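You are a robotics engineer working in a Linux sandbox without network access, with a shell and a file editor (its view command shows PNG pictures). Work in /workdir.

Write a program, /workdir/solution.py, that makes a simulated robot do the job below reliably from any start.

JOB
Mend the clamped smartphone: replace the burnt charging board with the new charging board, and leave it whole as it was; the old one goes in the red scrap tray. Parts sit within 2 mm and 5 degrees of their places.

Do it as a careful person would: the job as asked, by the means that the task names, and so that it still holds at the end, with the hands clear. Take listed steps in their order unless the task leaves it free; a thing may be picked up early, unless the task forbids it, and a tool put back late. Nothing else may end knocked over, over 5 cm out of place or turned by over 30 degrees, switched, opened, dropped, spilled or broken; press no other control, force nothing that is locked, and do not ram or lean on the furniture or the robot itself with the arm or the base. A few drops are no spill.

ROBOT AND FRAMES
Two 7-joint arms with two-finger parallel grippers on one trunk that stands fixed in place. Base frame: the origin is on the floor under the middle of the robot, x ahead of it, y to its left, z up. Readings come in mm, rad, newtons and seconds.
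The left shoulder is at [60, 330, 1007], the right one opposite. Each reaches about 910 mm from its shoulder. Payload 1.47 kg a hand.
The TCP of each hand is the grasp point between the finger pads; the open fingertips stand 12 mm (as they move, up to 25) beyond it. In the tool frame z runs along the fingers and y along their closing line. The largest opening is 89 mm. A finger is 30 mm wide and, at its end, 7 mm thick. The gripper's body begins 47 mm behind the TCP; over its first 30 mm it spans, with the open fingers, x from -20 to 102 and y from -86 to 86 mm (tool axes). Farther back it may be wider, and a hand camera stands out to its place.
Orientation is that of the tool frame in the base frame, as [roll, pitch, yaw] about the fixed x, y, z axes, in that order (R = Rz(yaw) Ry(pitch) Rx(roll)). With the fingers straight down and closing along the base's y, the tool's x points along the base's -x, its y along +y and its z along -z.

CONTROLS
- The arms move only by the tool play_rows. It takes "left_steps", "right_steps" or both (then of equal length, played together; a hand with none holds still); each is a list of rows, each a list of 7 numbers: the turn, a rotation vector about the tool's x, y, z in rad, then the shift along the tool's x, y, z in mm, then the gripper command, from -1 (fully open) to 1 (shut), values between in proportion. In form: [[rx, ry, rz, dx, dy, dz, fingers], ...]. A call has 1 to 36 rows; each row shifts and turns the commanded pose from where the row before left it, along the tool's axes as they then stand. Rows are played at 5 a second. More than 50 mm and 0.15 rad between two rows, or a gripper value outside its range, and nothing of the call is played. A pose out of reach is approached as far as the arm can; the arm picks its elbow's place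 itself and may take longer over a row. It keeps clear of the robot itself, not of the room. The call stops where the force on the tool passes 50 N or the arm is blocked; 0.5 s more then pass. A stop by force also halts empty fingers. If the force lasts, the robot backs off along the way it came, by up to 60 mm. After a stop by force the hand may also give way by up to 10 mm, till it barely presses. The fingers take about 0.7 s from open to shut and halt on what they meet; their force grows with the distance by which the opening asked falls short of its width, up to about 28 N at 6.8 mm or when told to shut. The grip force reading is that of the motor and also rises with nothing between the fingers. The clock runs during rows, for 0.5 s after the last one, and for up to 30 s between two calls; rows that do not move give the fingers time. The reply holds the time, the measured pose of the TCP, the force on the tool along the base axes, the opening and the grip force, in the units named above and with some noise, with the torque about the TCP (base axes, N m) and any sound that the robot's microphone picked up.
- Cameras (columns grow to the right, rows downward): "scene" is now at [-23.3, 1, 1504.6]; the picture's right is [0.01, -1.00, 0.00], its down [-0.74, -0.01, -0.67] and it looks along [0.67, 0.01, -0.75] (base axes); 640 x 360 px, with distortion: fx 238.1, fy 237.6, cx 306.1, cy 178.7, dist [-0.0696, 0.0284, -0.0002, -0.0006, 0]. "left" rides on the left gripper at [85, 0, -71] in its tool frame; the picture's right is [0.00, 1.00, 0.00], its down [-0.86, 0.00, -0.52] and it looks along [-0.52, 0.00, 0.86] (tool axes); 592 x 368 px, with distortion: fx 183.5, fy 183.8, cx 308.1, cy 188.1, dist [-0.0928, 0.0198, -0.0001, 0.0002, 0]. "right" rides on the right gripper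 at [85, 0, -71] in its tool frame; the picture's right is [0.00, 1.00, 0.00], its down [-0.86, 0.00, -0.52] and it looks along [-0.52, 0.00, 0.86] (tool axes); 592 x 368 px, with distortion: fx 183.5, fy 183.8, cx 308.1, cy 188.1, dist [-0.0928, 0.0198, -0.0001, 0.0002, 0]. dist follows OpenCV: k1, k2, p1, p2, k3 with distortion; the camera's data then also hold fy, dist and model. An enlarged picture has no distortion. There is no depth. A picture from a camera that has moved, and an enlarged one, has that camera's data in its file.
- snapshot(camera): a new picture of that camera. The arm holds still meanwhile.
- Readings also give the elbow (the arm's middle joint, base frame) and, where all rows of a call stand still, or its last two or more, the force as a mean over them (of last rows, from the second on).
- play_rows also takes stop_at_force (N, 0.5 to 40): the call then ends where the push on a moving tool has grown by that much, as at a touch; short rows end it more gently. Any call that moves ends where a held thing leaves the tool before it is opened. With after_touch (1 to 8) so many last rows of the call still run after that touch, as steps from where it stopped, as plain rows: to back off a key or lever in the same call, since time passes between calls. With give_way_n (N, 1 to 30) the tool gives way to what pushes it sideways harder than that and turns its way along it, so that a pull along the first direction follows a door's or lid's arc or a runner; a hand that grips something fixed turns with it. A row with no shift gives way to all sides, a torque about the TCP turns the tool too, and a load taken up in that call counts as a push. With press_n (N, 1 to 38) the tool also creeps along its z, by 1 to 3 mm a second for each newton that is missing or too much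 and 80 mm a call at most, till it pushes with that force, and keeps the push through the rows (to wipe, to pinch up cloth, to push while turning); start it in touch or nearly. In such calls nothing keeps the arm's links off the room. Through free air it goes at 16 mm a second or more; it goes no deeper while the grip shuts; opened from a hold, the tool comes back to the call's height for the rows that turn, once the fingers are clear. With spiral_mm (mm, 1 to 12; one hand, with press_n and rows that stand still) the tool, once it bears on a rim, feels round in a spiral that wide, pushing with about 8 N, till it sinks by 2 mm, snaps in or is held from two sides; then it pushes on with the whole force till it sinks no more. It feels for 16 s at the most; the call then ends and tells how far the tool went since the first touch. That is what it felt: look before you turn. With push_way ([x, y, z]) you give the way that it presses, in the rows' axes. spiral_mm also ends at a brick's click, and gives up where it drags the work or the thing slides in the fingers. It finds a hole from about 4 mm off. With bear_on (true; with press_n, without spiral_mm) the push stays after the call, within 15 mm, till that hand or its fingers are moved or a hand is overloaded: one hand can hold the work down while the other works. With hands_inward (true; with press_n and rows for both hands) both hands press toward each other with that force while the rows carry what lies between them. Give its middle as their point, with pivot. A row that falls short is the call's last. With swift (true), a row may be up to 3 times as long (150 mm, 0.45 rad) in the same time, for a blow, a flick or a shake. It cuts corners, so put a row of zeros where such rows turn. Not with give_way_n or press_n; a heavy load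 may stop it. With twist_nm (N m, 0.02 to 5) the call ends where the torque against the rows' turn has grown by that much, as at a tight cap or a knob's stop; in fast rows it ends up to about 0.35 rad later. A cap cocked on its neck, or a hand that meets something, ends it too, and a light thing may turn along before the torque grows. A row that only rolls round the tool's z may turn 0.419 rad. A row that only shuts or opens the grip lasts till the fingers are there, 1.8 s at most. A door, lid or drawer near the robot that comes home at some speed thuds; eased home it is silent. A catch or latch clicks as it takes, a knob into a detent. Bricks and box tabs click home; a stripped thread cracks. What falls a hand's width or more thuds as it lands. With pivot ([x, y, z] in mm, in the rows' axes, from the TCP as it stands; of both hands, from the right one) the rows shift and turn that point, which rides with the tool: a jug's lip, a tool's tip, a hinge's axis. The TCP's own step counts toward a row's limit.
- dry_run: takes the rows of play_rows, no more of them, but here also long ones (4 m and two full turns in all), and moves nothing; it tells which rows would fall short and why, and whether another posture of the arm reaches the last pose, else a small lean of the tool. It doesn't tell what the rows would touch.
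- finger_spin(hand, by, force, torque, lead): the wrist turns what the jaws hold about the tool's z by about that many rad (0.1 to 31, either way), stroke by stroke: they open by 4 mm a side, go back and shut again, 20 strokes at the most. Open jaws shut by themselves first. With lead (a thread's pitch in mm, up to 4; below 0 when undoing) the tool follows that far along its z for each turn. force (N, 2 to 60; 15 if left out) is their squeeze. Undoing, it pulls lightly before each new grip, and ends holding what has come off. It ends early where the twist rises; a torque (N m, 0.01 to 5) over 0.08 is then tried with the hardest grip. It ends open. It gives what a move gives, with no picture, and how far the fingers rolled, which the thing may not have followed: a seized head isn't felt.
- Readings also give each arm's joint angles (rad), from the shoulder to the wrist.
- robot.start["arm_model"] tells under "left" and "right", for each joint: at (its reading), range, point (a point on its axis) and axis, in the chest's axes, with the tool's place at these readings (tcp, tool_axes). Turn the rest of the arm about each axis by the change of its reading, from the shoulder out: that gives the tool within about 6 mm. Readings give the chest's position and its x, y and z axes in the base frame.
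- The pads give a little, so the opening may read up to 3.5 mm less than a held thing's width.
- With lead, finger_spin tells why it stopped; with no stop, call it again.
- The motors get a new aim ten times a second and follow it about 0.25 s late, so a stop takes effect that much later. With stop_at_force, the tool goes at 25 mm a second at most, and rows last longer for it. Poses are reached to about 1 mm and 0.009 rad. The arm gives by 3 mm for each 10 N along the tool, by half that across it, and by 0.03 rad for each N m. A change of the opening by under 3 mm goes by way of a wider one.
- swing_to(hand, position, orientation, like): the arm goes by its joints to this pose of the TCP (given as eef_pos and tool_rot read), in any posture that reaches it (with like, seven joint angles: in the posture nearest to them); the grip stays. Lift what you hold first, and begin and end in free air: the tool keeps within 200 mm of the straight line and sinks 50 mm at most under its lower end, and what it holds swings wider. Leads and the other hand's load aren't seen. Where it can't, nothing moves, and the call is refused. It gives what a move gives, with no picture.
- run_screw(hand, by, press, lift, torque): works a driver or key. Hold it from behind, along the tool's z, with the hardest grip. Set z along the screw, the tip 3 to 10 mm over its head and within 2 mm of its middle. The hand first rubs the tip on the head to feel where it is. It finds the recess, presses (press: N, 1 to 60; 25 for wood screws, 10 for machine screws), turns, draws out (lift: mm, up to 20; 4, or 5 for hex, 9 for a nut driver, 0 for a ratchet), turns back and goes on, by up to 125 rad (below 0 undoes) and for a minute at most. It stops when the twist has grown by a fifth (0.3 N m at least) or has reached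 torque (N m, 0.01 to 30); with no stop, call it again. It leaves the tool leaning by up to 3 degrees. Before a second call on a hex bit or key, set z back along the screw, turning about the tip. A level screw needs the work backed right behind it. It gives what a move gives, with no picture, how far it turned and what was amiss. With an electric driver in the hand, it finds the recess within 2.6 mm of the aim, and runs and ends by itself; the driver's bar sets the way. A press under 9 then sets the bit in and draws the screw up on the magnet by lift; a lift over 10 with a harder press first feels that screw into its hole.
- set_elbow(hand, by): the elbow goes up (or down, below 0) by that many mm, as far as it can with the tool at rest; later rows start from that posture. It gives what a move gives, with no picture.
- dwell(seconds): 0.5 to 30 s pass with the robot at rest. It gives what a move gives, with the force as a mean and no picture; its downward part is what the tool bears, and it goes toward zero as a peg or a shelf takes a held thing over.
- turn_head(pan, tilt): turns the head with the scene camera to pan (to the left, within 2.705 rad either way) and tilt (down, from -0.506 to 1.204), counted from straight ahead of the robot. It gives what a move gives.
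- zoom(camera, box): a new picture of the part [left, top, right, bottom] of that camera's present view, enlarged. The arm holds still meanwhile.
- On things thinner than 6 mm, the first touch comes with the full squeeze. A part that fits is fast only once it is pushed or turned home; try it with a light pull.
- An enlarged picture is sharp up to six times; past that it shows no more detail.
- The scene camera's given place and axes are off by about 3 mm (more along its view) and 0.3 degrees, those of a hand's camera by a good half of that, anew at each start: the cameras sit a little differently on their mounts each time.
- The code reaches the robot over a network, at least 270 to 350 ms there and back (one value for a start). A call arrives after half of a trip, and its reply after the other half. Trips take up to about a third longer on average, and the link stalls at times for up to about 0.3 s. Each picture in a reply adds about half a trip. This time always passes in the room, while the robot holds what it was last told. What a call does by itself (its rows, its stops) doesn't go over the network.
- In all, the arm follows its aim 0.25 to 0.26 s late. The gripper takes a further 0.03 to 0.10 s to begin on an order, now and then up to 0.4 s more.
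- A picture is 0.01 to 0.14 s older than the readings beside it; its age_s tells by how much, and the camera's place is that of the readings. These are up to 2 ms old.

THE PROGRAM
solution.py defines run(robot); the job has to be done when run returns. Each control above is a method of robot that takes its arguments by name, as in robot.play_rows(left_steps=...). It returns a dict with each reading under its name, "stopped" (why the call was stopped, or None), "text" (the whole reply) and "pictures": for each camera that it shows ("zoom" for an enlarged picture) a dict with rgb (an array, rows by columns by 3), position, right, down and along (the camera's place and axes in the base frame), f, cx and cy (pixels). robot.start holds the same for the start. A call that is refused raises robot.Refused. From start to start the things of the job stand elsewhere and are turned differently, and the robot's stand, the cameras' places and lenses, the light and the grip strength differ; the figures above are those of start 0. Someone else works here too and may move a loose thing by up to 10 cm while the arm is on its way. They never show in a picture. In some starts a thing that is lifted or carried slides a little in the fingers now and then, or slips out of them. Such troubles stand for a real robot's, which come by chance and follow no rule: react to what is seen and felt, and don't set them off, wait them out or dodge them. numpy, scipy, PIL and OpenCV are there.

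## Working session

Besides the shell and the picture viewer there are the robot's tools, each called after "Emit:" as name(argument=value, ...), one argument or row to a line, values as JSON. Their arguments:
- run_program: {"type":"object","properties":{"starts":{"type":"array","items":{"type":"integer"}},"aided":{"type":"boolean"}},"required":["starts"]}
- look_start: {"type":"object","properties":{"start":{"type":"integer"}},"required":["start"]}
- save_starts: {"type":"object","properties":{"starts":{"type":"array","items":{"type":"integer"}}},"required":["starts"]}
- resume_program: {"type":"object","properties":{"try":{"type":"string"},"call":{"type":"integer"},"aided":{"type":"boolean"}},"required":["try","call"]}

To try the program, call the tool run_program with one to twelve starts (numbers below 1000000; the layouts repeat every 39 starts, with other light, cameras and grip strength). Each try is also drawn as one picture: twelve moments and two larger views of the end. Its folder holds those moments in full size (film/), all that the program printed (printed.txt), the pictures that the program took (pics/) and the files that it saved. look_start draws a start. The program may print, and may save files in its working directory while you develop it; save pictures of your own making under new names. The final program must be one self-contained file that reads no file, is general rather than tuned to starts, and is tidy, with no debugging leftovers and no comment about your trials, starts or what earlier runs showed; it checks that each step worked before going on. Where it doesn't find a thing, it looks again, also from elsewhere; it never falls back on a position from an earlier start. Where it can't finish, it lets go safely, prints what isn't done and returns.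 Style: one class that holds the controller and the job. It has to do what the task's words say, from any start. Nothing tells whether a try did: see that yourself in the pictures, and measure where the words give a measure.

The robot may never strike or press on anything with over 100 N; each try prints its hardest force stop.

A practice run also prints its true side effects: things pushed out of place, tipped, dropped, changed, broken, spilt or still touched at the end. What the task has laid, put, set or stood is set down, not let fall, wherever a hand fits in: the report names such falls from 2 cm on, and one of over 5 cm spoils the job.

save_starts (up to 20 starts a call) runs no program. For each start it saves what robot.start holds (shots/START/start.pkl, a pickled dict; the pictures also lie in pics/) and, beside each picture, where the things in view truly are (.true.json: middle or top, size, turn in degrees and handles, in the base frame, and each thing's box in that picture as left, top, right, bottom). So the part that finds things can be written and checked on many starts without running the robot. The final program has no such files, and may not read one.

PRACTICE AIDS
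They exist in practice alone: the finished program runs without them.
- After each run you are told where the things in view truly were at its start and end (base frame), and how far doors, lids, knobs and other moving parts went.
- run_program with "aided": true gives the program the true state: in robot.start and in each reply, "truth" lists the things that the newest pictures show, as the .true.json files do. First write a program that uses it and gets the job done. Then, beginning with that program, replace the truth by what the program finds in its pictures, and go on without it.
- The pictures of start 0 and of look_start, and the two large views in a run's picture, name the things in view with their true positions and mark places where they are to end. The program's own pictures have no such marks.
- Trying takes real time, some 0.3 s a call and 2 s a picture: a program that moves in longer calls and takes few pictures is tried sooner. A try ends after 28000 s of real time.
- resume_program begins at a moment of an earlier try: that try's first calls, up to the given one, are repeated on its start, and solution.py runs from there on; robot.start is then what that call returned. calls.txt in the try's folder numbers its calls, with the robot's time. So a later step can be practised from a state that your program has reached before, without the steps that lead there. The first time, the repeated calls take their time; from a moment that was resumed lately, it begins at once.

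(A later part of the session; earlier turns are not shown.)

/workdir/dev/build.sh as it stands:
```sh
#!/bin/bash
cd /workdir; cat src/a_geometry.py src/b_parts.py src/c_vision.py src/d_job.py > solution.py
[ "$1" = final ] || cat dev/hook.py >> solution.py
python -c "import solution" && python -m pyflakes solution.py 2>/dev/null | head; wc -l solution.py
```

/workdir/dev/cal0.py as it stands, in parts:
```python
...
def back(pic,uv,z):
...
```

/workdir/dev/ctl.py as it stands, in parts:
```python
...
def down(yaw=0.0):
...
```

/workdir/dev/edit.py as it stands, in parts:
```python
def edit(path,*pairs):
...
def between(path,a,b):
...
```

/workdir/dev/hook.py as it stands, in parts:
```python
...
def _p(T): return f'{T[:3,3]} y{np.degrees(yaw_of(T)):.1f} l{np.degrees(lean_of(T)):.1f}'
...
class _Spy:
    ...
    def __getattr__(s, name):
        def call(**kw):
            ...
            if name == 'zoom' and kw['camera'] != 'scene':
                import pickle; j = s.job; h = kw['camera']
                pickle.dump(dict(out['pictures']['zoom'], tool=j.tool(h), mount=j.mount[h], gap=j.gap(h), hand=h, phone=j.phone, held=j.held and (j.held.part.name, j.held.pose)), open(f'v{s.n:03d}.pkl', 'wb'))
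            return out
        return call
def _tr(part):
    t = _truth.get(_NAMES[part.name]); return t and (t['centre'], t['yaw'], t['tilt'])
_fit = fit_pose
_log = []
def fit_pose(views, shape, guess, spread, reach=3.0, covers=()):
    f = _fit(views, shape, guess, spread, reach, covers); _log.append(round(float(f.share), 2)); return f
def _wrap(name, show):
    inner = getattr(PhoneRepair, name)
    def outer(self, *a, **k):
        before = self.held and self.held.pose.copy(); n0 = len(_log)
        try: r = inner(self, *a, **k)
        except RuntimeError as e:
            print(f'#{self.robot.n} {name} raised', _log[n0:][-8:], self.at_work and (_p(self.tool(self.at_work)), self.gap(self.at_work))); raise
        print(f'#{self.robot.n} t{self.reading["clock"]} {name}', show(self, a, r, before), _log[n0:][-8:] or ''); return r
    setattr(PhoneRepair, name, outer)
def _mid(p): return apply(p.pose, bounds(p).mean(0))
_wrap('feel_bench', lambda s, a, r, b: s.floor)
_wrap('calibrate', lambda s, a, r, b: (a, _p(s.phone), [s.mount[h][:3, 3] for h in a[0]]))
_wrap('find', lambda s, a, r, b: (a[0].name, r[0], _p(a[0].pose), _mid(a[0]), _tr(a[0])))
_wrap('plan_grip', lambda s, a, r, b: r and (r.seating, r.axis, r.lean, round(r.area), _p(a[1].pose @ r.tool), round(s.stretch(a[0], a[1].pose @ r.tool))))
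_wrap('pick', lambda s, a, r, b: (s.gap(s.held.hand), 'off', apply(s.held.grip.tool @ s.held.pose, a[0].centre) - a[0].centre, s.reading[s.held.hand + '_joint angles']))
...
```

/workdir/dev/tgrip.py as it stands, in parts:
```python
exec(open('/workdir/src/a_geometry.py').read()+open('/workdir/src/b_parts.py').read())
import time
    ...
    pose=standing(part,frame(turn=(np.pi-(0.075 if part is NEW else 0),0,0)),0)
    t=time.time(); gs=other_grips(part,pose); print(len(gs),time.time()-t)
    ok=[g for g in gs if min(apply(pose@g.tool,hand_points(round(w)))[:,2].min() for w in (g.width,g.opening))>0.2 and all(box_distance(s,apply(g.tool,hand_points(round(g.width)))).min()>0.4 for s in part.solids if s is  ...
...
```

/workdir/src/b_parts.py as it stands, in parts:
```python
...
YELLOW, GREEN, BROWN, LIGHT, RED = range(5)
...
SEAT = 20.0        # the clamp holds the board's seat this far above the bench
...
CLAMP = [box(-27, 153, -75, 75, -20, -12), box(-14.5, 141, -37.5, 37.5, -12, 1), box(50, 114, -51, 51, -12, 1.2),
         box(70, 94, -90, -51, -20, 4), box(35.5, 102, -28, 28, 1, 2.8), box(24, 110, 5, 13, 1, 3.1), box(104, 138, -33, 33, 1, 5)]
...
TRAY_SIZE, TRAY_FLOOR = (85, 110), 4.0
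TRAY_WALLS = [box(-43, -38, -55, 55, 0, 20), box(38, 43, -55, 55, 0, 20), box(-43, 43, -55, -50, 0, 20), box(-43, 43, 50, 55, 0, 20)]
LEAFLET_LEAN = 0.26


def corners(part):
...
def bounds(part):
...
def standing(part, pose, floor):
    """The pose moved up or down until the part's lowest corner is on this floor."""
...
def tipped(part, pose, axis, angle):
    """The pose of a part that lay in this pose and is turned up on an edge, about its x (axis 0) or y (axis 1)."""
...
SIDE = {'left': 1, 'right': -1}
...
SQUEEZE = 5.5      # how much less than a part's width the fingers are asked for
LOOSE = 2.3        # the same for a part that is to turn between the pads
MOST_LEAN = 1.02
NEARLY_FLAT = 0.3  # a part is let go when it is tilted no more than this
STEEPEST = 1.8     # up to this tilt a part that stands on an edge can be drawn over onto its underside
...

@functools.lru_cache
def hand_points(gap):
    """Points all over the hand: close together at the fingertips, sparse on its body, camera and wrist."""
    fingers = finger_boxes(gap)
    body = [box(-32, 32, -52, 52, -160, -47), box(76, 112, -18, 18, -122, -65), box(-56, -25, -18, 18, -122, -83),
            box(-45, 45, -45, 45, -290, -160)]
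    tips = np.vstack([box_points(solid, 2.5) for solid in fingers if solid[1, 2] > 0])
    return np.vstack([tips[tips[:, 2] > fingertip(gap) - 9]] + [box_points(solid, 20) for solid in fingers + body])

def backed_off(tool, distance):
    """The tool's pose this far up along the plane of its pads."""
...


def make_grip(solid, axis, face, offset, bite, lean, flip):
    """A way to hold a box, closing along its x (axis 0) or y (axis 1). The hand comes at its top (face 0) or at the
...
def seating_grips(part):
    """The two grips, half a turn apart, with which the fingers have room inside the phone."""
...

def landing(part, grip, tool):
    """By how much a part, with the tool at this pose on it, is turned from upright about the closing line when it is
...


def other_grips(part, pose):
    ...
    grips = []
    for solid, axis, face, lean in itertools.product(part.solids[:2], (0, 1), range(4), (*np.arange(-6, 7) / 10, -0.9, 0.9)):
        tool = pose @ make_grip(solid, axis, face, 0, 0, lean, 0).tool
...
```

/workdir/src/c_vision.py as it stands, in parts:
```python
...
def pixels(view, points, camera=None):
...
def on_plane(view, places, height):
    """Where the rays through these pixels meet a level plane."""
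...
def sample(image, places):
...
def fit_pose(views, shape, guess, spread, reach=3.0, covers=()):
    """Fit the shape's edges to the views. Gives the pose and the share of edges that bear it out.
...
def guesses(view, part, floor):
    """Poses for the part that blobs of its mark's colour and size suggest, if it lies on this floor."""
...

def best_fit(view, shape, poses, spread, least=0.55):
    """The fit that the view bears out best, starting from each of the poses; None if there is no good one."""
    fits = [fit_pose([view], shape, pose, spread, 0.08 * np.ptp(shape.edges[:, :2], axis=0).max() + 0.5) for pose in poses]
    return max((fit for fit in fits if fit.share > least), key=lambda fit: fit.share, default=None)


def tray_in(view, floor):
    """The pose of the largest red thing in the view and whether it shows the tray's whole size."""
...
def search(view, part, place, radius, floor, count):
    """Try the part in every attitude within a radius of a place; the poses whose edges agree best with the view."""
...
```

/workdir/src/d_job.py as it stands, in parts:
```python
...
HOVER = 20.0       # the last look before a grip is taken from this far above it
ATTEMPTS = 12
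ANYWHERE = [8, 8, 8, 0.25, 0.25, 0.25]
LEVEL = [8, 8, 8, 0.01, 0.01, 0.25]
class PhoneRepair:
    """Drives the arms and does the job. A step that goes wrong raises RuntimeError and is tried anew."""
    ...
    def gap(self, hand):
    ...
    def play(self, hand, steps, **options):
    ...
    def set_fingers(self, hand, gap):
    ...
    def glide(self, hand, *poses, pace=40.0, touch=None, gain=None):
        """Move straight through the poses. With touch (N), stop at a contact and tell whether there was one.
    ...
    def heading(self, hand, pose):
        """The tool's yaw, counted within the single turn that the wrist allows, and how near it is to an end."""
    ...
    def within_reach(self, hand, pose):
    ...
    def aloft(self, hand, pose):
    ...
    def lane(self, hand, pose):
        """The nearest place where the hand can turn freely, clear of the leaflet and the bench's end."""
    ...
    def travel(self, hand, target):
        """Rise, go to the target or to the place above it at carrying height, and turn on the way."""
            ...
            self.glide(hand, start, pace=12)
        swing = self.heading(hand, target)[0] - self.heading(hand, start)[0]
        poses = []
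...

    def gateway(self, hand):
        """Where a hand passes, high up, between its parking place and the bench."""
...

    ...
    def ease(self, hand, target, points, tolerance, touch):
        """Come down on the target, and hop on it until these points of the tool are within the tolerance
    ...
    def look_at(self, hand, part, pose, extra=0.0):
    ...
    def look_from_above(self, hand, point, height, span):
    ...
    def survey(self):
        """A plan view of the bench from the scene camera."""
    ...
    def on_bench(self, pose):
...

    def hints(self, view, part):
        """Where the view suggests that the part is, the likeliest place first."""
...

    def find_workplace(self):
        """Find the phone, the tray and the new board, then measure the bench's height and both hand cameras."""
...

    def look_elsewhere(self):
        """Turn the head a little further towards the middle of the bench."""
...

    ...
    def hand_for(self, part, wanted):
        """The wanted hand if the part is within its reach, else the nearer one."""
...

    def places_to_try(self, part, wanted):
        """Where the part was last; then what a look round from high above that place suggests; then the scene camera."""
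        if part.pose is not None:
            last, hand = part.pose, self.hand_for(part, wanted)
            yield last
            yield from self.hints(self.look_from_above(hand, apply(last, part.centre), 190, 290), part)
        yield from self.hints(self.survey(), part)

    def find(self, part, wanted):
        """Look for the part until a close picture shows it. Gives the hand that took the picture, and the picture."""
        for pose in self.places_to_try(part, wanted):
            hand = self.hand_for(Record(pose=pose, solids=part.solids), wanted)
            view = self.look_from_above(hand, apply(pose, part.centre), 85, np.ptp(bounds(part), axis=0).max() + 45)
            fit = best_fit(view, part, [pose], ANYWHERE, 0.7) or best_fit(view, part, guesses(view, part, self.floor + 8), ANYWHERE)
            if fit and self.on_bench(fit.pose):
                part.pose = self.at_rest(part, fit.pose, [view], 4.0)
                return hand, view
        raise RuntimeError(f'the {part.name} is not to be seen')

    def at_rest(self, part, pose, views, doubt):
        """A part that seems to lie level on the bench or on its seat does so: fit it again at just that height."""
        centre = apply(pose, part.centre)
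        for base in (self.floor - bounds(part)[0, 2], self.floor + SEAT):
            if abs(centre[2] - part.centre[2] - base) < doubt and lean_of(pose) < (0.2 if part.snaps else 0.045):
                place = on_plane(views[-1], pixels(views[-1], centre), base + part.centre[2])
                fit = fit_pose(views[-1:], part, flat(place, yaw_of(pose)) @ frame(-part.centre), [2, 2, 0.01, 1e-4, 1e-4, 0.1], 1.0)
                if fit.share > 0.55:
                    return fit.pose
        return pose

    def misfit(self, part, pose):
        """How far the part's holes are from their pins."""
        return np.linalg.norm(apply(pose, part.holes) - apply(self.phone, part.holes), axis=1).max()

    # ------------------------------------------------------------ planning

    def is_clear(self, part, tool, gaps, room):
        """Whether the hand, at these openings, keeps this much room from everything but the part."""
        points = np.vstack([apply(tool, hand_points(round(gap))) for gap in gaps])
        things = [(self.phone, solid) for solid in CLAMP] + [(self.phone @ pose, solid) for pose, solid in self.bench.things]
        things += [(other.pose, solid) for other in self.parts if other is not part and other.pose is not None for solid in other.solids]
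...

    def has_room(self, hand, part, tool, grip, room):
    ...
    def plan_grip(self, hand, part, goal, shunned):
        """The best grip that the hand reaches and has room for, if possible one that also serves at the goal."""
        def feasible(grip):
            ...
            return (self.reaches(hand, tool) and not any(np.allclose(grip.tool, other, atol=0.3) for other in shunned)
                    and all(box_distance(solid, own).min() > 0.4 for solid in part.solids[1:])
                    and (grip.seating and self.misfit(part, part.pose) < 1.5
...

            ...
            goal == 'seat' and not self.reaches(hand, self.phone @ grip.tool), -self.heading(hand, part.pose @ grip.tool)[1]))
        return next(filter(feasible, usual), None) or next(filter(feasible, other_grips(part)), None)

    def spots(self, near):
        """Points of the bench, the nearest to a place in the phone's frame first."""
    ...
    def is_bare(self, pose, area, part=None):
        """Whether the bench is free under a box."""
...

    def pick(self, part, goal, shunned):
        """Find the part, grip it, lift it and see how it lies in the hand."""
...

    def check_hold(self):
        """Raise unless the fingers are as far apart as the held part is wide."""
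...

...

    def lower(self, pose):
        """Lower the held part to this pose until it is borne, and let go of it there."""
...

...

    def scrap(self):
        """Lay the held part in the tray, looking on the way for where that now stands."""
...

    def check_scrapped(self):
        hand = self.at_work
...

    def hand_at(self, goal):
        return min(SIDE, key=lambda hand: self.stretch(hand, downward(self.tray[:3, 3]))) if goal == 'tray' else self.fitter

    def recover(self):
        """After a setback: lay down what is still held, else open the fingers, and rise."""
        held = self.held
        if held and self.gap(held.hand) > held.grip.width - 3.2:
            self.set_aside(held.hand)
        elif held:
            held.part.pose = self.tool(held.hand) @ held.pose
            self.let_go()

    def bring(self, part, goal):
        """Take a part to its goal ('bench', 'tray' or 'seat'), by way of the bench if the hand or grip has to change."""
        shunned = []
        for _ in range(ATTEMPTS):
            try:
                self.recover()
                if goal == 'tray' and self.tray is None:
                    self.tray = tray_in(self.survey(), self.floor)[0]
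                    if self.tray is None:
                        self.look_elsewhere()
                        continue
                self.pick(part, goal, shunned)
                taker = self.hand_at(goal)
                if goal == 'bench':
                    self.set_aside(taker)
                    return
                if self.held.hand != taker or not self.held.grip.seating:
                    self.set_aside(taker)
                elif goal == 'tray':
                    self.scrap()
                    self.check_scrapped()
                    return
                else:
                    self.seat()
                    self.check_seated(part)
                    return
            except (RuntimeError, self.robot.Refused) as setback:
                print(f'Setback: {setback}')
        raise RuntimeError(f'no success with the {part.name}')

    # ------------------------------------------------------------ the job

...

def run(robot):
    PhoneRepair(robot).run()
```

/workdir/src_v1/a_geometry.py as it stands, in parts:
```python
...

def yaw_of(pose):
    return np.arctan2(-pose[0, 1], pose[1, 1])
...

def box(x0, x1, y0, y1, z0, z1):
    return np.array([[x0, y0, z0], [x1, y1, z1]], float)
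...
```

```bash
cd /workdir && python - <<'E'
exec(open('dev/edit.py').read())
A='src/a_geometry.py'
edit(A,("def yaw_of(pose):",'''def blend(first, second, share):
    """The pose this share of the way from the first to the second."""
    return frame(share * (second - first)[:3, 3]) @ first @ frame(turn=share * turn_between(first, second))


def yaw_of(pose):'''),
("def box(x0,",'''def levelled(pose):
    """The pose turned as little as makes its z point straight up or down."""
    up = pose[:3, 2] * np.sign(pose[2, 2])
    return frame(pose[:3, 3], np.cross(up, (0, 0, 1)) / np.sinc(lean_of(pose) / np.pi)) @ frame(-pose[:3, 3]) @ pose


def box(x0,'''))
B='src/b_parts.py'
s=open(B).read()
s=s[:s.index('def landing(')]+'''def landing(part, grip, tool, room):
    """By how much a part, with the tool at this pose on it, is turned from upright about the closing line when it is
    set down: as little as leaves the hand some room, or else so that it comes to lie on its back."""
    angles = np.radians(np.arange(-180, 180, 2))
    ups = Rotation.from_rotvec(-angles[:, None] * np.eye(3)[grip.axis]).apply((0, 0, 1))
    spare = (ups @ apply(tool, hand_profile(round(grip.width))).T).min(1) - (ups @ corners(part).T).min(1)
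    spare -= 0.3 + room * abs(np.sin(angles))
    spare[ups @ tool[:3, 2] > -np.cos(MOST_LEAN)] = -np.inf
    angles = angles[spare >= min(0, spare.max())]
    least = angles[abs(angles).argmin()]
    return least if abs(least) < STEEPEST else angles[abs(angles).argmax()]


def other_grips(part, pose, floor):
    """Grips that serve to fetch a part that lies in an awkward pose. First come those that can lay it down upright,
    then those that can turn it over, then those that only move it; of each kind, the firmest first."""
    grips = []
    for solid, axis, face, lean in itertools.product(part.solids[:2], (0, 1), range(4), (*np.arange(-6, 7) / 10, -0.9, 0.9)):
        tool = pose @ make_grip(solid, axis, face, 0, 0, lean, 0).tool
        if tool[2, 2] > -np.cos(MOST_LEAN) or abs(tool[2, 1]) > 0.65:
            continue
        for offset, bite, flip in itertools.product(np.arange(-24, 25, 2), (2.8, 3.3, 3.8, 4.3, 6), (np.pi, 0)):
            grip = make_grip(solid, axis, face, offset, bite, lean, flip)
            if grip.area > 6 and apply(pose @ grip.tool, hand_profile(round(grip.width)))[:, 2].min() > floor + 0.2:
                tilt = abs(landing(part, grip, grip.tool, 2.5))
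                grip.moves_only = tilt > STEEPEST
                grip.cost = (16 - 2 * tilt if grip.moves_only else 5 * tilt) + lean_of(tool) - np.log(grip.area)
                grips.append(grip)
    return sorted(grips, key=lambda grip: grip.cost)


def tipping(held, pose, tilt):
    """The hand's poses as it sets its load on an edge, at this tilt from the pose it is to lie in, and draws it over
    until it is nearly there. The load turns between the pads meanwhile."""
    part, grip = held.part, held.grip
    first = tipped(part, pose, grip.axis, tilt) @ inverse(held.pose)
    tools = [first]
    for angle in np.arange(abs(tilt) - 0.12, NEARLY_FLAT, -0.12):
        share = angle / abs(tilt)
        tool = blend(levelled(first), first, share)
        tools.append(frame(apply(tipped(part, pose, grip.axis, share * tilt), grip.contact) - apply(tool @ held.pose, grip.contact)) @ tool)
    return tools

'''
open(B,'w').write(s)
edit(B,("def backed_off(",'''@functools.lru_cache
def hand_profile(gap):
    """The hand's outermost points as seen along its closing line."""
    return np.insert(cv2.convexHull(hand_points(gap)[:, ::2].astype(np.float32))[:, 0], 1, 0, axis=1)


def backed_off('''),
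("LEAFLET_LEAN = 0.26\n","LEAFLET_LEAN = 0.26\nBENCH_END = box(-300, 300, 350, 600, -50, 400)    # the hands keep out of what lies this far beyond the tray\n"))

D='src/d_job.py'
edit(D,
(between(D,"        swing = self.heading(hand, target)[0] - self.heading(hand, start)[0]","    def gateway("),
'''        heading = self.heading(hand, start)[0]
        swing, stops, poses = self.heading(hand, target)[0] - heading, [start, target], []
        if abs(swing) > 0.15 or np.linalg.norm(turn_between(start, target)) > 0.15:
            first, last = (self.lane(hand, levelled(pose))[:3, 3] for pose in stops)
            stops[1:1] = [self.within_reach(hand, downward(first + share * (last - first), heading + share * swing))
                          for share in np.linspace(0, 1, 2 + int(abs(swing) / 0.55))]
        for here, there in zip(stops, stops[1:]):
            count = 1 + int(abs(lean_of(here) - lean_of(there)) / 0.25)
            poses += [self.aloft(hand, blend(here, there, (k + 1) / count)) for k in range(count)]
        self.glide(hand, *poses, pace=30 if self.held else 45)

'''),
(between(D,"    def places_to_try(","    def misfit("),
'''    def places_to_try(self, part, wanted):
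        """Where the part was last; then what a look round from high above that place suggests, first by colour
        and then by shape; then what the scene camera suggests."""
        if part.pose is not None:
            middle, hand = apply(part.pose, part.centre), self.hand_for(part, wanted)
            yield part.pose
            view = self.look_from_above(hand, middle, 190, 290)
            yield from self.hints(view, part)
            yield from self.likeliest(view, part, search(view, part, middle, 115, self.floor, 30), ANYWHERE, 4)
        yield from self.hints(self.survey(), part)

    def is_plausible(self, view, part, pose):
        """Whether the part can lie in this pose: on the bench, not sunk into anything, and with no patch on its back."""
        points, centre = apply(pose, box_points(part.solids[0], 4)), apply(pose, part.centre)
        hidden_patch = part.snaps and apply(inverse(pose), view.camera[:3, 3])[2] < 0
        return (self.on_bench(pose) and points[:, 2].min() > self.floor - 6
                and min(box_distance(solid, apply(inverse(self.phone), points)).min() for solid in CLAMP[:2]) > -6
                and not (hidden_patch and sample(view.maps[YELLOW], pixels(view, centre)[None, None]) > part.mark.levels[0]))

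    def recognise(self, view, part, expected):
        """The part's pose in a close view, or None. Unless it plainly lies upright, every attitude is tried."""
        def best(poses, least):
            fits = [fit_pose([view], part, pose, ANYWHERE, reach_for(part)) for pose in poses]
            return max((fit for fit in fits if fit.share > least and self.is_plausible(view, part, fit.pose)),
                       key=lambda fit: fit.share, default=None)

        fit = best([expected], 0.85) or best([expected, *guesses(view, part, self.floor + 8)], 0.55)
        if not fit or fit.share < 0.8:
            poses = search(view, part, apply(expected, part.centre), 25, self.floor, 12)
            fit = best(poses, max(0.65, fit.share + 0.05 if fit else 0)) or fit
        return fit and fit.pose

    def find(self, part, wanted):
        """Look for the part until a close picture shows it. Gives the hand that took the picture, and the picture."""
        for expected in self.places_to_try(part, wanted):
            hand = self.hand_for(Record(pose=expected, solids=part.solids), wanted)
            view = self.look_from_above(hand, apply(expected, part.centre), 85, np.ptp(bounds(part), axis=0).max() + 45)
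            pose = self.recognise(view, part, expected)
            if pose is not None:
                part.pose = self.at_rest(part, pose, view, 4.0)
                return hand, view
        raise RuntimeError(f'the {part.name} is not to be seen')

    def at_rest(self, part, pose, view, doubt):
        """A part that seems to lie on the bench or on its seat does so: fit it again at just that height."""
        centre, level = apply(pose, part.centre), lean_of(pose) < (0.2 if part.snaps else 0.045)
        if level or pose[2, 2] < 0:
            lying = levelled(pose) if level else pose
            for base in (self.floor, self.floor + SEAT + bounds(part)[0, 2]):
                height = apply(standing(part, lying, base), part.centre)[2]
                if abs(centre[2] - height) < doubt:
                    guess = frame(on_plane(view, pixels(view, centre), height) - apply(lying, part.centre)) @ lying
                    fit = fit_pose([view], part, guess, [2, 2, 0.01, 1e-4, 1e-4, 0.1], 1.0)
                    if fit.share > 0.55:
                        return fit.pose
        return pose

'''),
(between(D,"    def hints(","    def find_workplace("),
'''    def likeliest(self, view, part, poses, spread, count):
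        """Of the poses, those at different places on the bench that fit the view best."""
        fits, places = [fit_pose([view], part, pose, spread, 3.0) for pose in poses if self.on_bench(pose)], []
        for fit in sorted(fits, key=lambda fit: -fit.share):
            if all(np.linalg.norm(apply(fit.pose, part.centre) - apply(other, part.centre)) > 15 for other in places):
                places.append(fit.pose)
        return places[:count]

    def hints(self, view, part):
        """Where the view's colours suggest that the part is, the likeliest place first."""
        return self.likeliest(view, part, guesses(view, part, self.floor + 4), LEVEL, 3)

'''),
("things = [(self.phone, solid) for solid in CLAMP] + [(self.phone @ pose, solid) for pose, solid in self.bench.things]",
 "things = [(self.phone, solid) for solid in (*CLAMP, BENCH_END)] + [(self.phone @ pose, solid) for pose, solid in self.bench.things]"),
("for solid in part.solids[1:])","for solid in part.solids if solid is not grip.solid)"),
("other_grips(part)), None)","other_grips(part, part.pose, self.floor)), None)"),
("        return next(filter(feasible, usual), None) or","        usual = usual if part.pose[2, 2] > 0.7 else []\n        return next(filter(feasible, usual), None) or"),
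(between(D,"    def pick(","    def check_hold("),
'''    def pick(self, hand, part, first_view, goal, shunned):
        """Come near the part, look at it again, grip it and lift it."""
        for _ in range(3):
            grip = self.plan_grip(hand, part, goal, shunned)
            if grip is None:
                shunned.clear()
                raise RuntimeError(f'there is no room to grip the {part.name}')
            planned = part.pose
            hover = backed_off(planned @ grip.tool, HOVER)
            self.set_fingers(hand, grip.opening)
            self.travel(hand, hover)
            if self.aim[hand][2, 3] > hover[2, 3] + 3:
                self.glide(hand, hover, pace=5, touch=4)
            view = self.look_at(hand, part, planned, 12)
            fit = fit_pose([first_view, view], part, planned, ANYWHERE, 2.5)
            if fit.share < 0.4:
                raise RuntimeError(f'the {part.name} is no longer where it was')
            part.pose = self.at_rest(part, fit.pose, view, 1.8)
            if np.linalg.norm(apply(part.pose, grip.tool[:3, 3]) - apply(planned, grip.tool[:3, 3])) < 3:
                break
        target, tips = part.pose @ grip.tool, [apply(inverse(grip.tool), grip.contact)]
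        if not self.ease(hand, backed_off(target, 6), tips, (1.0, 1.5), touch=4):
            self.ease(hand, target, tips, (0.8, 0.45), touch=3)
        if apply(self.tool(hand), tips)[0, 2] > apply(target, tips)[0, 2] + 1.0:
            shunned.append(grip.tool)
            raise RuntimeError(f'the fingers met something beside the {part.name}')
        self.held = Record(part=part, hand=hand, grip=grip, pose=centred(grip, inverse(self.tool(hand)) @ part.pose), balked=False)
        self.set_fingers(hand, grip.width - SQUEEZE)
        self.check_hold()
        self.glide(hand, backed_off(self.aim[hand], 8), pace=2)
        self.check_hold()

'''),
(between(D,"    def lower(","    def scrap("),
'''    def lower(self, pose, tilt=0.0):
        """Lower the held part, at this tilt, until it is borne, lay it into this pose and let go of it there."""
        held = self.held
        first, *rest = tipping(held, pose, tilt)
        self.carry(first @ held.pose)
        if not self.glide(held.hand, raised(first, 4), pace=5, touch=3):
            self.glide(held.hand, raised(first, -3), pace=1.5, touch=2.5, gain=0)
        self.check_hold()
        short = (self.tool(held.hand) - first)[2, 3]
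        if short > 6 and not held.balked:
            held.balked = True
            self.blocked.append((pose, bounds(held.part)))
            raise RuntimeError(f'something is under the {held.part.name}')
        if rest:
            self.set_fingers(held.hand, held.grip.width - LOOSE)
        for tool in rest:
            if self.glide(held.hand, raised(tool, short - 1), pace=2, touch=15, gain=0):
                break
        held.part.pose = pose
        self.let_go()

    def set_aside(self, taker):
        """Lay the held part on a bare place of the bench from which the taker can pick it up:
        upright if the grip allows, else on its back where there is room to turn it over."""
        held = self.held
        part, hand, grip = held.part, held.hand, held.grip
        tilt = 0.0 if grip.seating else landing(part, grip, inverse(held.pose), 1.0)
        over = np.pi * np.sign(tilt) * (abs(tilt) > STEEPEST)
        lying = frame(turn=over * np.eye(3)[grip.axis])
        lying = standing(part, lying @ frame(-part.centre), 0)
        next_grips = [grip for grip in other_grips(part, lying, 0)[:8] if not grip.moves_only] if over else seating_grips(part)
        area = bounds(part) + np.array([[-14], [14]])
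        near = (-62, -10 + 45 * SIDE[taker] * (1 if part.snaps else -1))
        for spot, yaw in itertools.product(self.spots(near), (0, np.pi, np.pi / 2, -np.pi / 2)):
            pose = flat(spot, yaw_of(self.phone) + yaw) @ lying
            if (self.is_bare(pose, area, part)
                    and all(self.has_room(hand, part, tool, grip, 4) for tool in tipping(held, pose, tilt - over)[::3])
                    and any(self.has_room(taker, part, pose @ other.tool, other, 4) for other in next_grips)):
                self.lower(pose, tilt - over)
                return
        raise RuntimeError(f'there is no free place for the {part.name}')

'''),
(between(D,"    def check_scrapped(","    def hand_at("),
'''    def in_tray(self, part):
        middle = apply(inverse(self.tray) @ part.pose, part.centre)
        return bool(np.all(abs(middle) < (TRAY_SIZE[0] / 2 - 12, TRAY_SIZE[1] / 2 - 12, 18)))

    def check_scrapped(self):
        view = self.look_from_above(self.at_work, self.tray[:3, 3], 130, 190)
        self.tray, whole = tray_in(view, self.floor)
        fit = best_fit(view, self.old, [self.old.pose, *guesses(view, self.old, self.floor + TRAY_FLOOR)], ANYWHERE, 0.45)
        self.old.pose = fit.pose if fit else self.old.pose
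        if not (fit and whole and self.in_tray(self.old)):
            raise RuntimeError('the burnt board is not to be seen in the tray')

'''),
(between(D,"    def recover(","    # ------------------------------------------------------------ the job"),
'''    def recover(self):
        """After a setback: lay down what is still held, else open the fingers, and rise."""
        held = self.held
        if held:
            self.set_fingers(held.hand, held.grip.width - SQUEEZE)
            self.play(held.hand, np.zeros((4, 6)))
            if self.gap(held.hand) > held.grip.width - 3.2:
                self.set_aside(held.hand)
            else:
                held.part.pose = self.tool(held.hand) @ held.pose
                self.let_go()

    def attempt(self, part, goal, shunned):
        """Fetch the part and take it to its goal, or to the bench if the hand or the grip has to change.
        Tells whether it is at its goal."""
        self.recover()
        if goal == 'tray' and self.tray is None:
            self.find_tray()
        taker = self.hand_at(goal)
        hand, view = self.find(part, taker)
        if goal == 'tray' and self.in_tray(part):
            self.check_scrapped()
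            return True
        self.pick(hand, part, view, goal, shunned)
        if goal == 'bench' or hand != taker or not self.held.grip.seating:
            self.set_aside(taker)
            return goal == 'bench'
        if goal == 'tray':
            self.scrap()
            self.check_scrapped()
        else:
            self.seat()
            self.check_seated(part)
        return True

    def bring(self, part, goal):
        """Take a part to its goal: 'bench', 'tray' or 'seat'."""
        shunned = []
        for _ in range(ATTEMPTS):
            try:
                if self.attempt(part, goal, shunned):
                    return
            except (RuntimeError, self.robot.Refused) as setback:
                print(f'Setback: {setback}')
        raise RuntimeError(f'no success with the {part.name}')

'''),
("    def look_elsewhere(self):",'''    def find_tray(self):
        self.tray = tray_in(self.survey(), self.floor)[0]
        if self.tray is None:
            self.look_elsewhere()
            raise RuntimeError('the tray is not to be seen')

    def look_elsewhere(self):'''),
("ATTEMPTS = 12","ATTEMPTS = 16"),
)
edit(B,("def landing(",'''def centred(grip, pose):
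    """A part's pose in the hand once the closing pads have squared it and pushed it to the middle."""
    across = pose[:3, grip.axis] * np.sign(pose[1, grip.axis])
    middle = apply(pose, grip.contact)
    return frame(middle * (1, 0, 1), np.cross(across, (0, 1, 0))) @ frame(-middle) @ pose


def landing('''),
("part.solids[:2], (0, 1), range(4)","part.solids[:2], (0, 1), range(4)"))
C='src/c_vision.py'
edit(C,("    fits = [fit_pose([view], shape, pose, spread, 0.08 * np.ptp(shape.edges[:, :2], axis=0).max() + 0.5) for pose in poses]",
"    fits = [fit_pose([view], shape, pose, spread, reach_for(shape)) for pose in poses]"),
("def best_fit(",'''def reach_for(shape):
    """How far from a guess a shape's edges can be looked for without mixing them up."""
    return 0.08 * np.ptp(shape.edges[:, :2], axis=0).max() + 0.5


def best_fit('''))
edit('dev/hook.py',("(r.seating, r.axis, r.lean, round(r.area),","(r.seating, r.axis, round(getattr(r, 'cost', 0), 1), round(r.area), r.contact,"))
E
dev/build.sh
sed -i 's/other_grips(part,pose)/other_grips(part,pose,0)/; s/^    ok=/    for g in gs: g.tilt=abs(landing(part,g,g.tool,2.5))\n    ok=/' dev/tgrip.py; python dev/tgrip.py
```

```text
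1333 solution.py
ringer [(array([  9. , -21.5,  26.9]), 84)]
3156 6.646438837051392
  ax 1 w 27 lean 34 tilt 88 area 13 cost 5.70 [ 18.9 -19.5   2.2] low 0.8 cam up False
  ax 1 w 27 lean 34 tilt 88 area 13 cost 5.70 [ -0.9 -19.5   2.2] low 0.8 cam up False
  ax 1 w 27 lean 34 tilt 88 area 13 cost 5.74 [ 20.8 -19.5   2.1] low 0.8 cam up False
  ax 1 w 27 lean 34 tilt 88 area 13 cost 5.74 [ -2.8 -19.5   2.1] low 0.8 cam up False
  ax 1 w 27 lean 34 tilt 88 area 12 cost 5.77 [ 22.7 -19.5   2.2] low 0.8 cam up False
  ax 1 w 27 lean 34 tilt 88 area 12 cost 5.77 [ -4.7 -19.5   2.2] low 0.8 cam up False
  ax 1 w 27 lean 0 tilt 180 area 88 cost 5.24 [ 10.6 -19.5   2.7] low 1.0 cam up False
  ax 1 w 27 lean 0 tilt 180 area 88 cost 5.24 [ 10.6 -19.5   2.7] low 1.0 cam up False
224 2932
flex clip [(array([21.4,  9. , 27.8]), 35)]
2150 4.901652097702026
  ax 1 w 14 lean 52 tilt 88 area 8 cost 6.51 [20.9  9.   1.9] low 0.4 cam up True
  ax 1 w 14 lean 52 tilt 88 area 8 cost 6.51 [3.1 9.  1.9] low 0.4 cam up True
  ax 1 w 14 lean 52 tilt 86 area 6 cost 6.54 [22.5  9.   2. ] low 0.4 cam up True
  ax 1 w 14 lean 52 tilt 86 area 6 cost 6.54 [1.5 9.  2. ] low 0.4 cam up True
  ax 1 w 14 lean 34 tilt 98 area 12 cost 6.63 [21.7  9.   2.2] low 0.3 cam up False
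  ax 1 w 14 lean 34 tilt 98 area 12 cost 6.63 [2.3 9.  2.2] low 0.3 cam up False
  ax 1 w 14 lean 0 tilt 180 area 79 cost 5.35 [12.   9.   2.6] low 0.4 cam up False
  ax 1 w 14 lean 0 tilt 180 area 79 cost 5.35 [12.   9.   2.6] low 0.4 cam up False
26 2124
new board [(array([-2. , 27.8, 27.3]), 54)]
3163 8.96775507926941
  ax 0 w 23 lean 47 tilt 72 area 6 cost 5.26 [ 0.  28.7  0.5] low 2.2 cam up True
  ax 0 w 23 lean 47 tilt 72 area 6 cost 5.26 [ 0.  28.7  0.5] low 1.7 cam up True
  ax 0 w 23 lean 47 tilt 72 area 6 cost 5.26 [ 0.  28.7  0.5] low 1.2 cam up True
  ax 0 w 23 lean 47 tilt 74 area 7 cost 5.31 [ 0.  27.3  0.4] low 1.0 cam up True
  ax 0 w 23 lean 47 tilt 74 area 7 cost 5.40 [ 0.  22.4  0.5] low 0.7 cam up True
  ax 0 w 23 lean 47 tilt 74 area 6 cost 5.43 [ 0.  25.5  0.5] low 1.4 cam up True
  ax 0 w 23 lean 1 tilt 180 area 26 cost 6.50 [ 0.  19.1  0.5] low 2.2 cam up True
  ax 0 w 23 lean 1 tilt 180 area 26 cost 6.50 [ 0.  19.1  0.5] low 2.2 cam up False
148 334
```

```bash
cd /workdir && python - <<'E'
exec(open('dev/edit.py').read())
edit('src/b_parts.py',("(16 - 2 * tilt if","(22 - 2 * tilt if"))
E
cat > dev/build.sh <<'E'
#!/bin/bash
cd /workdir; cat src/a_geometry.py src/b_parts.py src/c_vision.py src/d_job.py > solution.py
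[ "$1" = final ] || cat dev/hook.py ${1:+dev/$1.py} >> solution.py
python -c "import solution" && python -m pyflakes solution.py 2>/dev/null | head; wc -l solution.py
E
cat > dev/x_flip.py <<'E'

_gl = PhoneRepair.glide
def _glide(s, hand, *p, **k):
    r = _gl(s, hand, *p, **k)
    if k.get('touch') == 15: print('      tip', s.robot.n, r, 'F', s.reading[hand + '_ft_force'], 'gap', s.gap(hand), 'z %.1f' % (s.tool(hand) - p[-1])[2, 3], 'lean %.0f' % np.degrees(lean_of(s.tool(hand))))
    return r
PhoneRepair.glide = _glide
_wrap('lower', lambda s, a, r, b: (_p(a[0]), np.degrees(a[1:])))
def _flip(s, part):
    hand, view = s.find(part, s.fitter)
    c = part.solids[0].mean(0)
    part.pose = nudged(part.pose, [0, 0, 0, np.pi, 0, 0], c)
    grip = s.plan_grip(hand, part, 'seat', [])
    s.set_fingers(hand, grip.opening)
    target, tips = part.pose @ grip.tool, [apply(inverse(grip.tool), grip.contact)]
    s.travel(hand, backed_off(target, HOVER))
    s.ease(hand, backed_off(target, 6), tips, (1.0, 1.5), touch=4)
    s.ease(hand, target, tips, (0.8, 0.45), touch=3)
    s.held = Record(part=part, hand=hand, grip=grip, pose=centred(grip, inverse(s.tool(hand)) @ part.pose), balked=False)
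    s.set_fingers(hand, grip.width - SQUEEZE); s.check_hold()
    s.glide(hand, backed_off(s.aim[hand], 8), pace=2); s.check_hold()
    s.set_aside(hand)
    part.pose = nudged(part.pose, [0, 0, 0, np.pi, 0, 0], c)
_bring = PhoneRepair.bring
def bring(s, part, goal):
    if goal == 'seat' and part.snaps:
        try: _flip(s, part)
        except RuntimeError as e: print('flip failed', e)
    _bring(s, part, goal)
PhoneRepair.bring = bring
E
dev/build.sh x_flip
```

```text
1363 solution.py
```

Emit:
run_program(
  starts=[0],
  aided=true,
)

```text
start 0: the program crashed; ended at 124 s after 64 calls; force stops 0; side effects: ph ringer is still touched; picture: runs/019_start0/film.png
truly, at the start (base frame, mm): new charging board middle [566.0, -270.0, 743.0], turned 131.0 degrees; steel flex clip middle [632.0, -51.0, 764.0], turned -90.0 degrees; black ringer module middle [629.0, -79.0, 764.0], turned -90.0 degrees; burnt charging board middle [620.0, -60.0, 763.0], turned -90.0 degrees; scrap top [670.0, 210.0, 744.0], turned -90.0 degrees; red scrap tray middle [670.0, 210.0, 750.0], turned -90.0 degrees; board rest middle [650.0, -250.0, 744.0], turned -90.0 degrees; battery drawer middle [689.0, 492.0, 1017.0], slid to -0.0 (shut 0.0, open 115.0); sim tray drawer middle [689.0, 492.0, 955.0], slid to 0.0 (shut 0.0, open 115.0)
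truly, at the end (base frame, mm): new charging board middle [566.0, -270.0, 743.0], turned 131.0 degrees; steel flex clip middle [632.0, -51.0, 764.0], turned -90.0 degrees; black ringer module middle [630.0, -80.0, 771.0], turned -90.0 degrees; burnt charging board middle [620.0, -60.0, 763.0], turned -90.0 degrees; scrap top [670.0, 210.0, 744.0], turned -90.0 degrees; board rest middle [650.0, -250.0, 744.0], turned -90.0 degrees; phone leaflet middle [856.0, -100.0, 882.0], turned -92.0 degrees; red scrap tray middle [670.0, 210.0, 750.0], turned -90.0 degrees; battery drawer middle [689.0, 492.0, 1017.0], slid to -0.0 (shut 0.0, open 115.0); sim tray drawer middle [689.0, 492.0, 955.0], slid to 0.0 (shut 0.0, open 115.0); lens drawer middle [689.0, 492.0, 893.0], slid to 0.0 (shut 0.0, open 115.0); motor drawer middle [689.0, 592.0, 955.0], slid to -0.0 (shut 0.0, open 115.0); shield drawer middle [689.0, 592.0, 893.0], slid to -0.0 (shut 0.0, open 115.0)
truly, parts that move: battery drawer slides from 0 (shut) to 115 (open) mm: -0 at the start, -0 to -0 on the way, -0 at the end; sim tray drawer slides from 0 (shut) to 115 (open) mm: 0 at the start, 0 to 0 on the way, 0 at the end; lens drawer slides from 0 (shut) to 115 (open) mm: 0 at the start, 0 to 0 on the way, 0 at the end; motor drawer slides from 0 (shut) to 115 (open) mm: -0 at the start, -0 to -0 on the way, -0 at the end; shield drawer slides from 0 (shut) to 115 (open) mm: -0 at the start, -0 to -0 on the way, -0 at the end
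                                            
                                                                                                                                                                                                        
                                                                                                                                                                                                        
                                                                                                                                                                                                        
                                                                                                                                                                                                        
                                                                                                                                                                                                        
Traceback (most recent call last):
  File "solution.py", line 1330, in run
    try: job.run()
         ~~~~~~~^^
  File "solution.py", line 1257, in run
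    self.bring(*steps[0][1:])
    ~~~~~~~~~~^^^^^^^^^^^^^^^
  File "solution.py", line 1362, in bring
    _bring(s, part, goal)
    ~~~~~~^^^^^^^^^^^^^^^
  File "solution.py", line 1241, in bring
    if self.attempt(part, goal, shunned):
       ~~~~~~~~~~~~^^^^^^^^^^^^^^^^^^^^^
  File "solution.py", line 1224, in attempt
    self.pick(hand, part, view, goal, shunned)
    ~~~~~~~~~^^^^^^^^^^^^^^^^^^^^^^^^^^^^^^^^^
  File "solution.py", line 1311, in outer
    print(f'#{self.robot.n} t{self.reading["clock"]} {name}', show(self, a, r, before), _log[n0:][-8:] or ''); return r
                                                              ~~~~^^^^^^^^^^^^^^^^^^^^
  File "solution.py", line 1318, in <lambda>
    _wrap('pick', lambda s, a, r, b: (s.gap(s.held.hand), 'off', apply(s.held.grip.tool @ s.held.pose, a[0].centre) - a[0].centre, s.reading[s.held.hand + '_joint angles']))
                                                                                                       ^^^^^^^^^^^
AttributeError: 'str' object has no attribute 'centre'. Did you mean: 'center'?
```

```bash
cd /workdir && python - <<'E'
exec(open('dev/edit.py').read())
edit('dev/hook.py',("apply(s.held.grip.tool @ s.held.pose, a[0].centre) - a[0].centre","apply(s.held.grip.tool @ s.held.pose, a[1].centre) - a[1].centre"),
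("def run(robot):\n    spy = _Spy(robot); spy.job = job = PhoneRepair(spy)\n    try: job.run()",
'''import pickle
RESUME = None
_att = PhoneRepair.attempt
def _save(s, part, goal):
    pickle.dump(({k: v for k, v in s.__dict__.items() if k not in ('robot', 'reading')}, part.name, goal, s.robot.n), open(f'state{s.robot.n}.pkl', 'wb'))
def _attempt(s, part, goal, shunned):
    _save(s, part, goal); return _att(s, part, goal, shunned)
PhoneRepair.attempt = _attempt
def _resume(robot):
    state, name, goal, n = pickle.load(open(RESUME, 'rb'))
    spy = _Spy(robot); spy.n = n; spy.job = job = PhoneRepair.__new__(PhoneRepair); job.__dict__.update(state); job.robot = spy
    job.reading = spy.dwell(seconds=0.5)
    steps = [(job.ringer, 'bench'), (job.clip, 'bench'), (job.old, 'tray'), (job.new, 'seat'), (job.clip, 'seat'), (job.ringer, 'seat')]
    try:
        for part, g in steps[[(p.name, g) for p, g in steps].index((name, goal)):]:
            job.bring(part, g); print('Done:', part.name, g)
    except RuntimeError as e: print('Stopping:', e)
    job.finish()
    for _ in range(12): print(' ' * 200)
def run(robot):
    if RESUME: return _resume(robot)
    spy = _Spy(robot); spy.job = job = PhoneRepair(spy)
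    try: job.run()'''))
edit('dev/x_flip.py',("        try: _flip(s, part)","        _save(s, part, goal)\n        try: _flip(s, part)"))
E
cat > dev/build.sh <<'E'
#!/bin/bash
# build.sh [final | extra-hook|-] [run/stateN]
cd /workdir; cat src/a_geometry.py src/b_parts.py src/c_vision.py src/d_job.py > solution.py
if [ "$1" != final ]; then cat dev/hook.py >> solution.py
[ -n "$1" ] && [ "$1" != - ] && cat dev/$1.py >> solution.py
[ -n "$2" ] && echo "RESUME = '/workdir/runs/$2.pkl'" >> solution.py
fi
python -c "import solution" && python -m pyflakes solution.py 2>/dev/null | head; wc -l solution.py
E
dev/build.sh x_flip
```

```text
1384 solution.py
```

Emit:
run_program(
  starts=[0],
  aided=true,
)

```text
start 0: the program ran to its end; ended at 828 s after 361 calls; force stops 1, the hardest at 50 N; side effects: ph clip is still touched; picture: runs/020_start0/film.png
truly, at the start (base frame, mm): new charging board middle [566.0, -270.0, 743.0], turned 131.0 degrees; steel flex clip middle [632.0, -51.0, 764.0], turned -90.0 degrees; black ringer module middle [629.0, -79.0, 764.0], turned -90.0 degrees; burnt charging board middle [620.0, -60.0, 763.0], turned -90.0 degrees; scrap top [670.0, 210.0, 744.0], turned -90.0 degrees; red scrap tray middle [670.0, 210.0, 750.0], turned -90.0 degrees; board rest middle [650.0, -250.0, 744.0], turned -90.0 degrees; battery drawer middle [689.0, 492.0, 1017.0], slid to -0.0 (shut 0.0, open 115.0); sim tray drawer middle [689.0, 492.0, 955.0], slid to 0.0 (shut 0.0, open 115.0)
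truly, at the end (base frame, mm): new charging board middle [620.0, -59.0, 763.0], turned -90.0 degrees; steel flex clip middle [591.0, -114.0, 777.0], turned -90.0 degrees; black ringer module middle [561.0, -112.0, 742.0], turned 0.0 degrees; burnt charging board middle [671.0, 217.0, 747.0], turned 90.0 degrees; scrap top [670.0, 210.0, 744.0], turned -90.0 degrees; board rest middle [650.0, -250.0, 744.0], turned -90.0 degrees; phone leaflet middle [856.0, -100.0, 882.0], turned -92.0 degrees; battery drawer middle [689.0, 492.0, 1017.0], slid to -0.0 (shut 0.0, open 115.0); red scrap tray middle [670.0, 210.0, 750.0], turned -90.0 degrees; sim tray drawer middle [689.0, 492.0, 955.0], slid to 0.0 (shut 0.0, open 115.0); lens drawer middle [689.0, 492.0, 893.0], slid to 0.0 (shut 0.0, open 115.0); motor drawer middle [689.0, 592.0, 955.0], slid to -0.0 (shut 0.0, open 115.0); shield drawer middle [689.0, 592.0, 893.0], slid to -0.0 (shut 0.0, open 115.0); white wide plug middle [713.0, -540.0, 744.0], turned -90.0 degrees
truly, parts that move: battery drawer slides from 0 (shut) to 115 (open) mm: -0 at the start, -0 to -0 on the way, -0 at the end; sim tray drawer slides from 0 (shut) to 115 (open) mm: 0 at the start, 0 to 0 on the way, 0 at the end; lens drawer slides from 0 (shut) to 115 (open) mm: 0 at the start, 0 to 0 on the way, 0 at the end; motor drawer slides from 0 (shut) to 115 (open) mm: -0 at the start, -0 to -0 on the way, -0 at the end; shield drawer slides from 0 (shut) to 115 (open) mm: -0 at the start, -0 to -0 on the way, -0 at the end
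flex clip
Setback while taking the hands away: there is no free place for the flex clip
```

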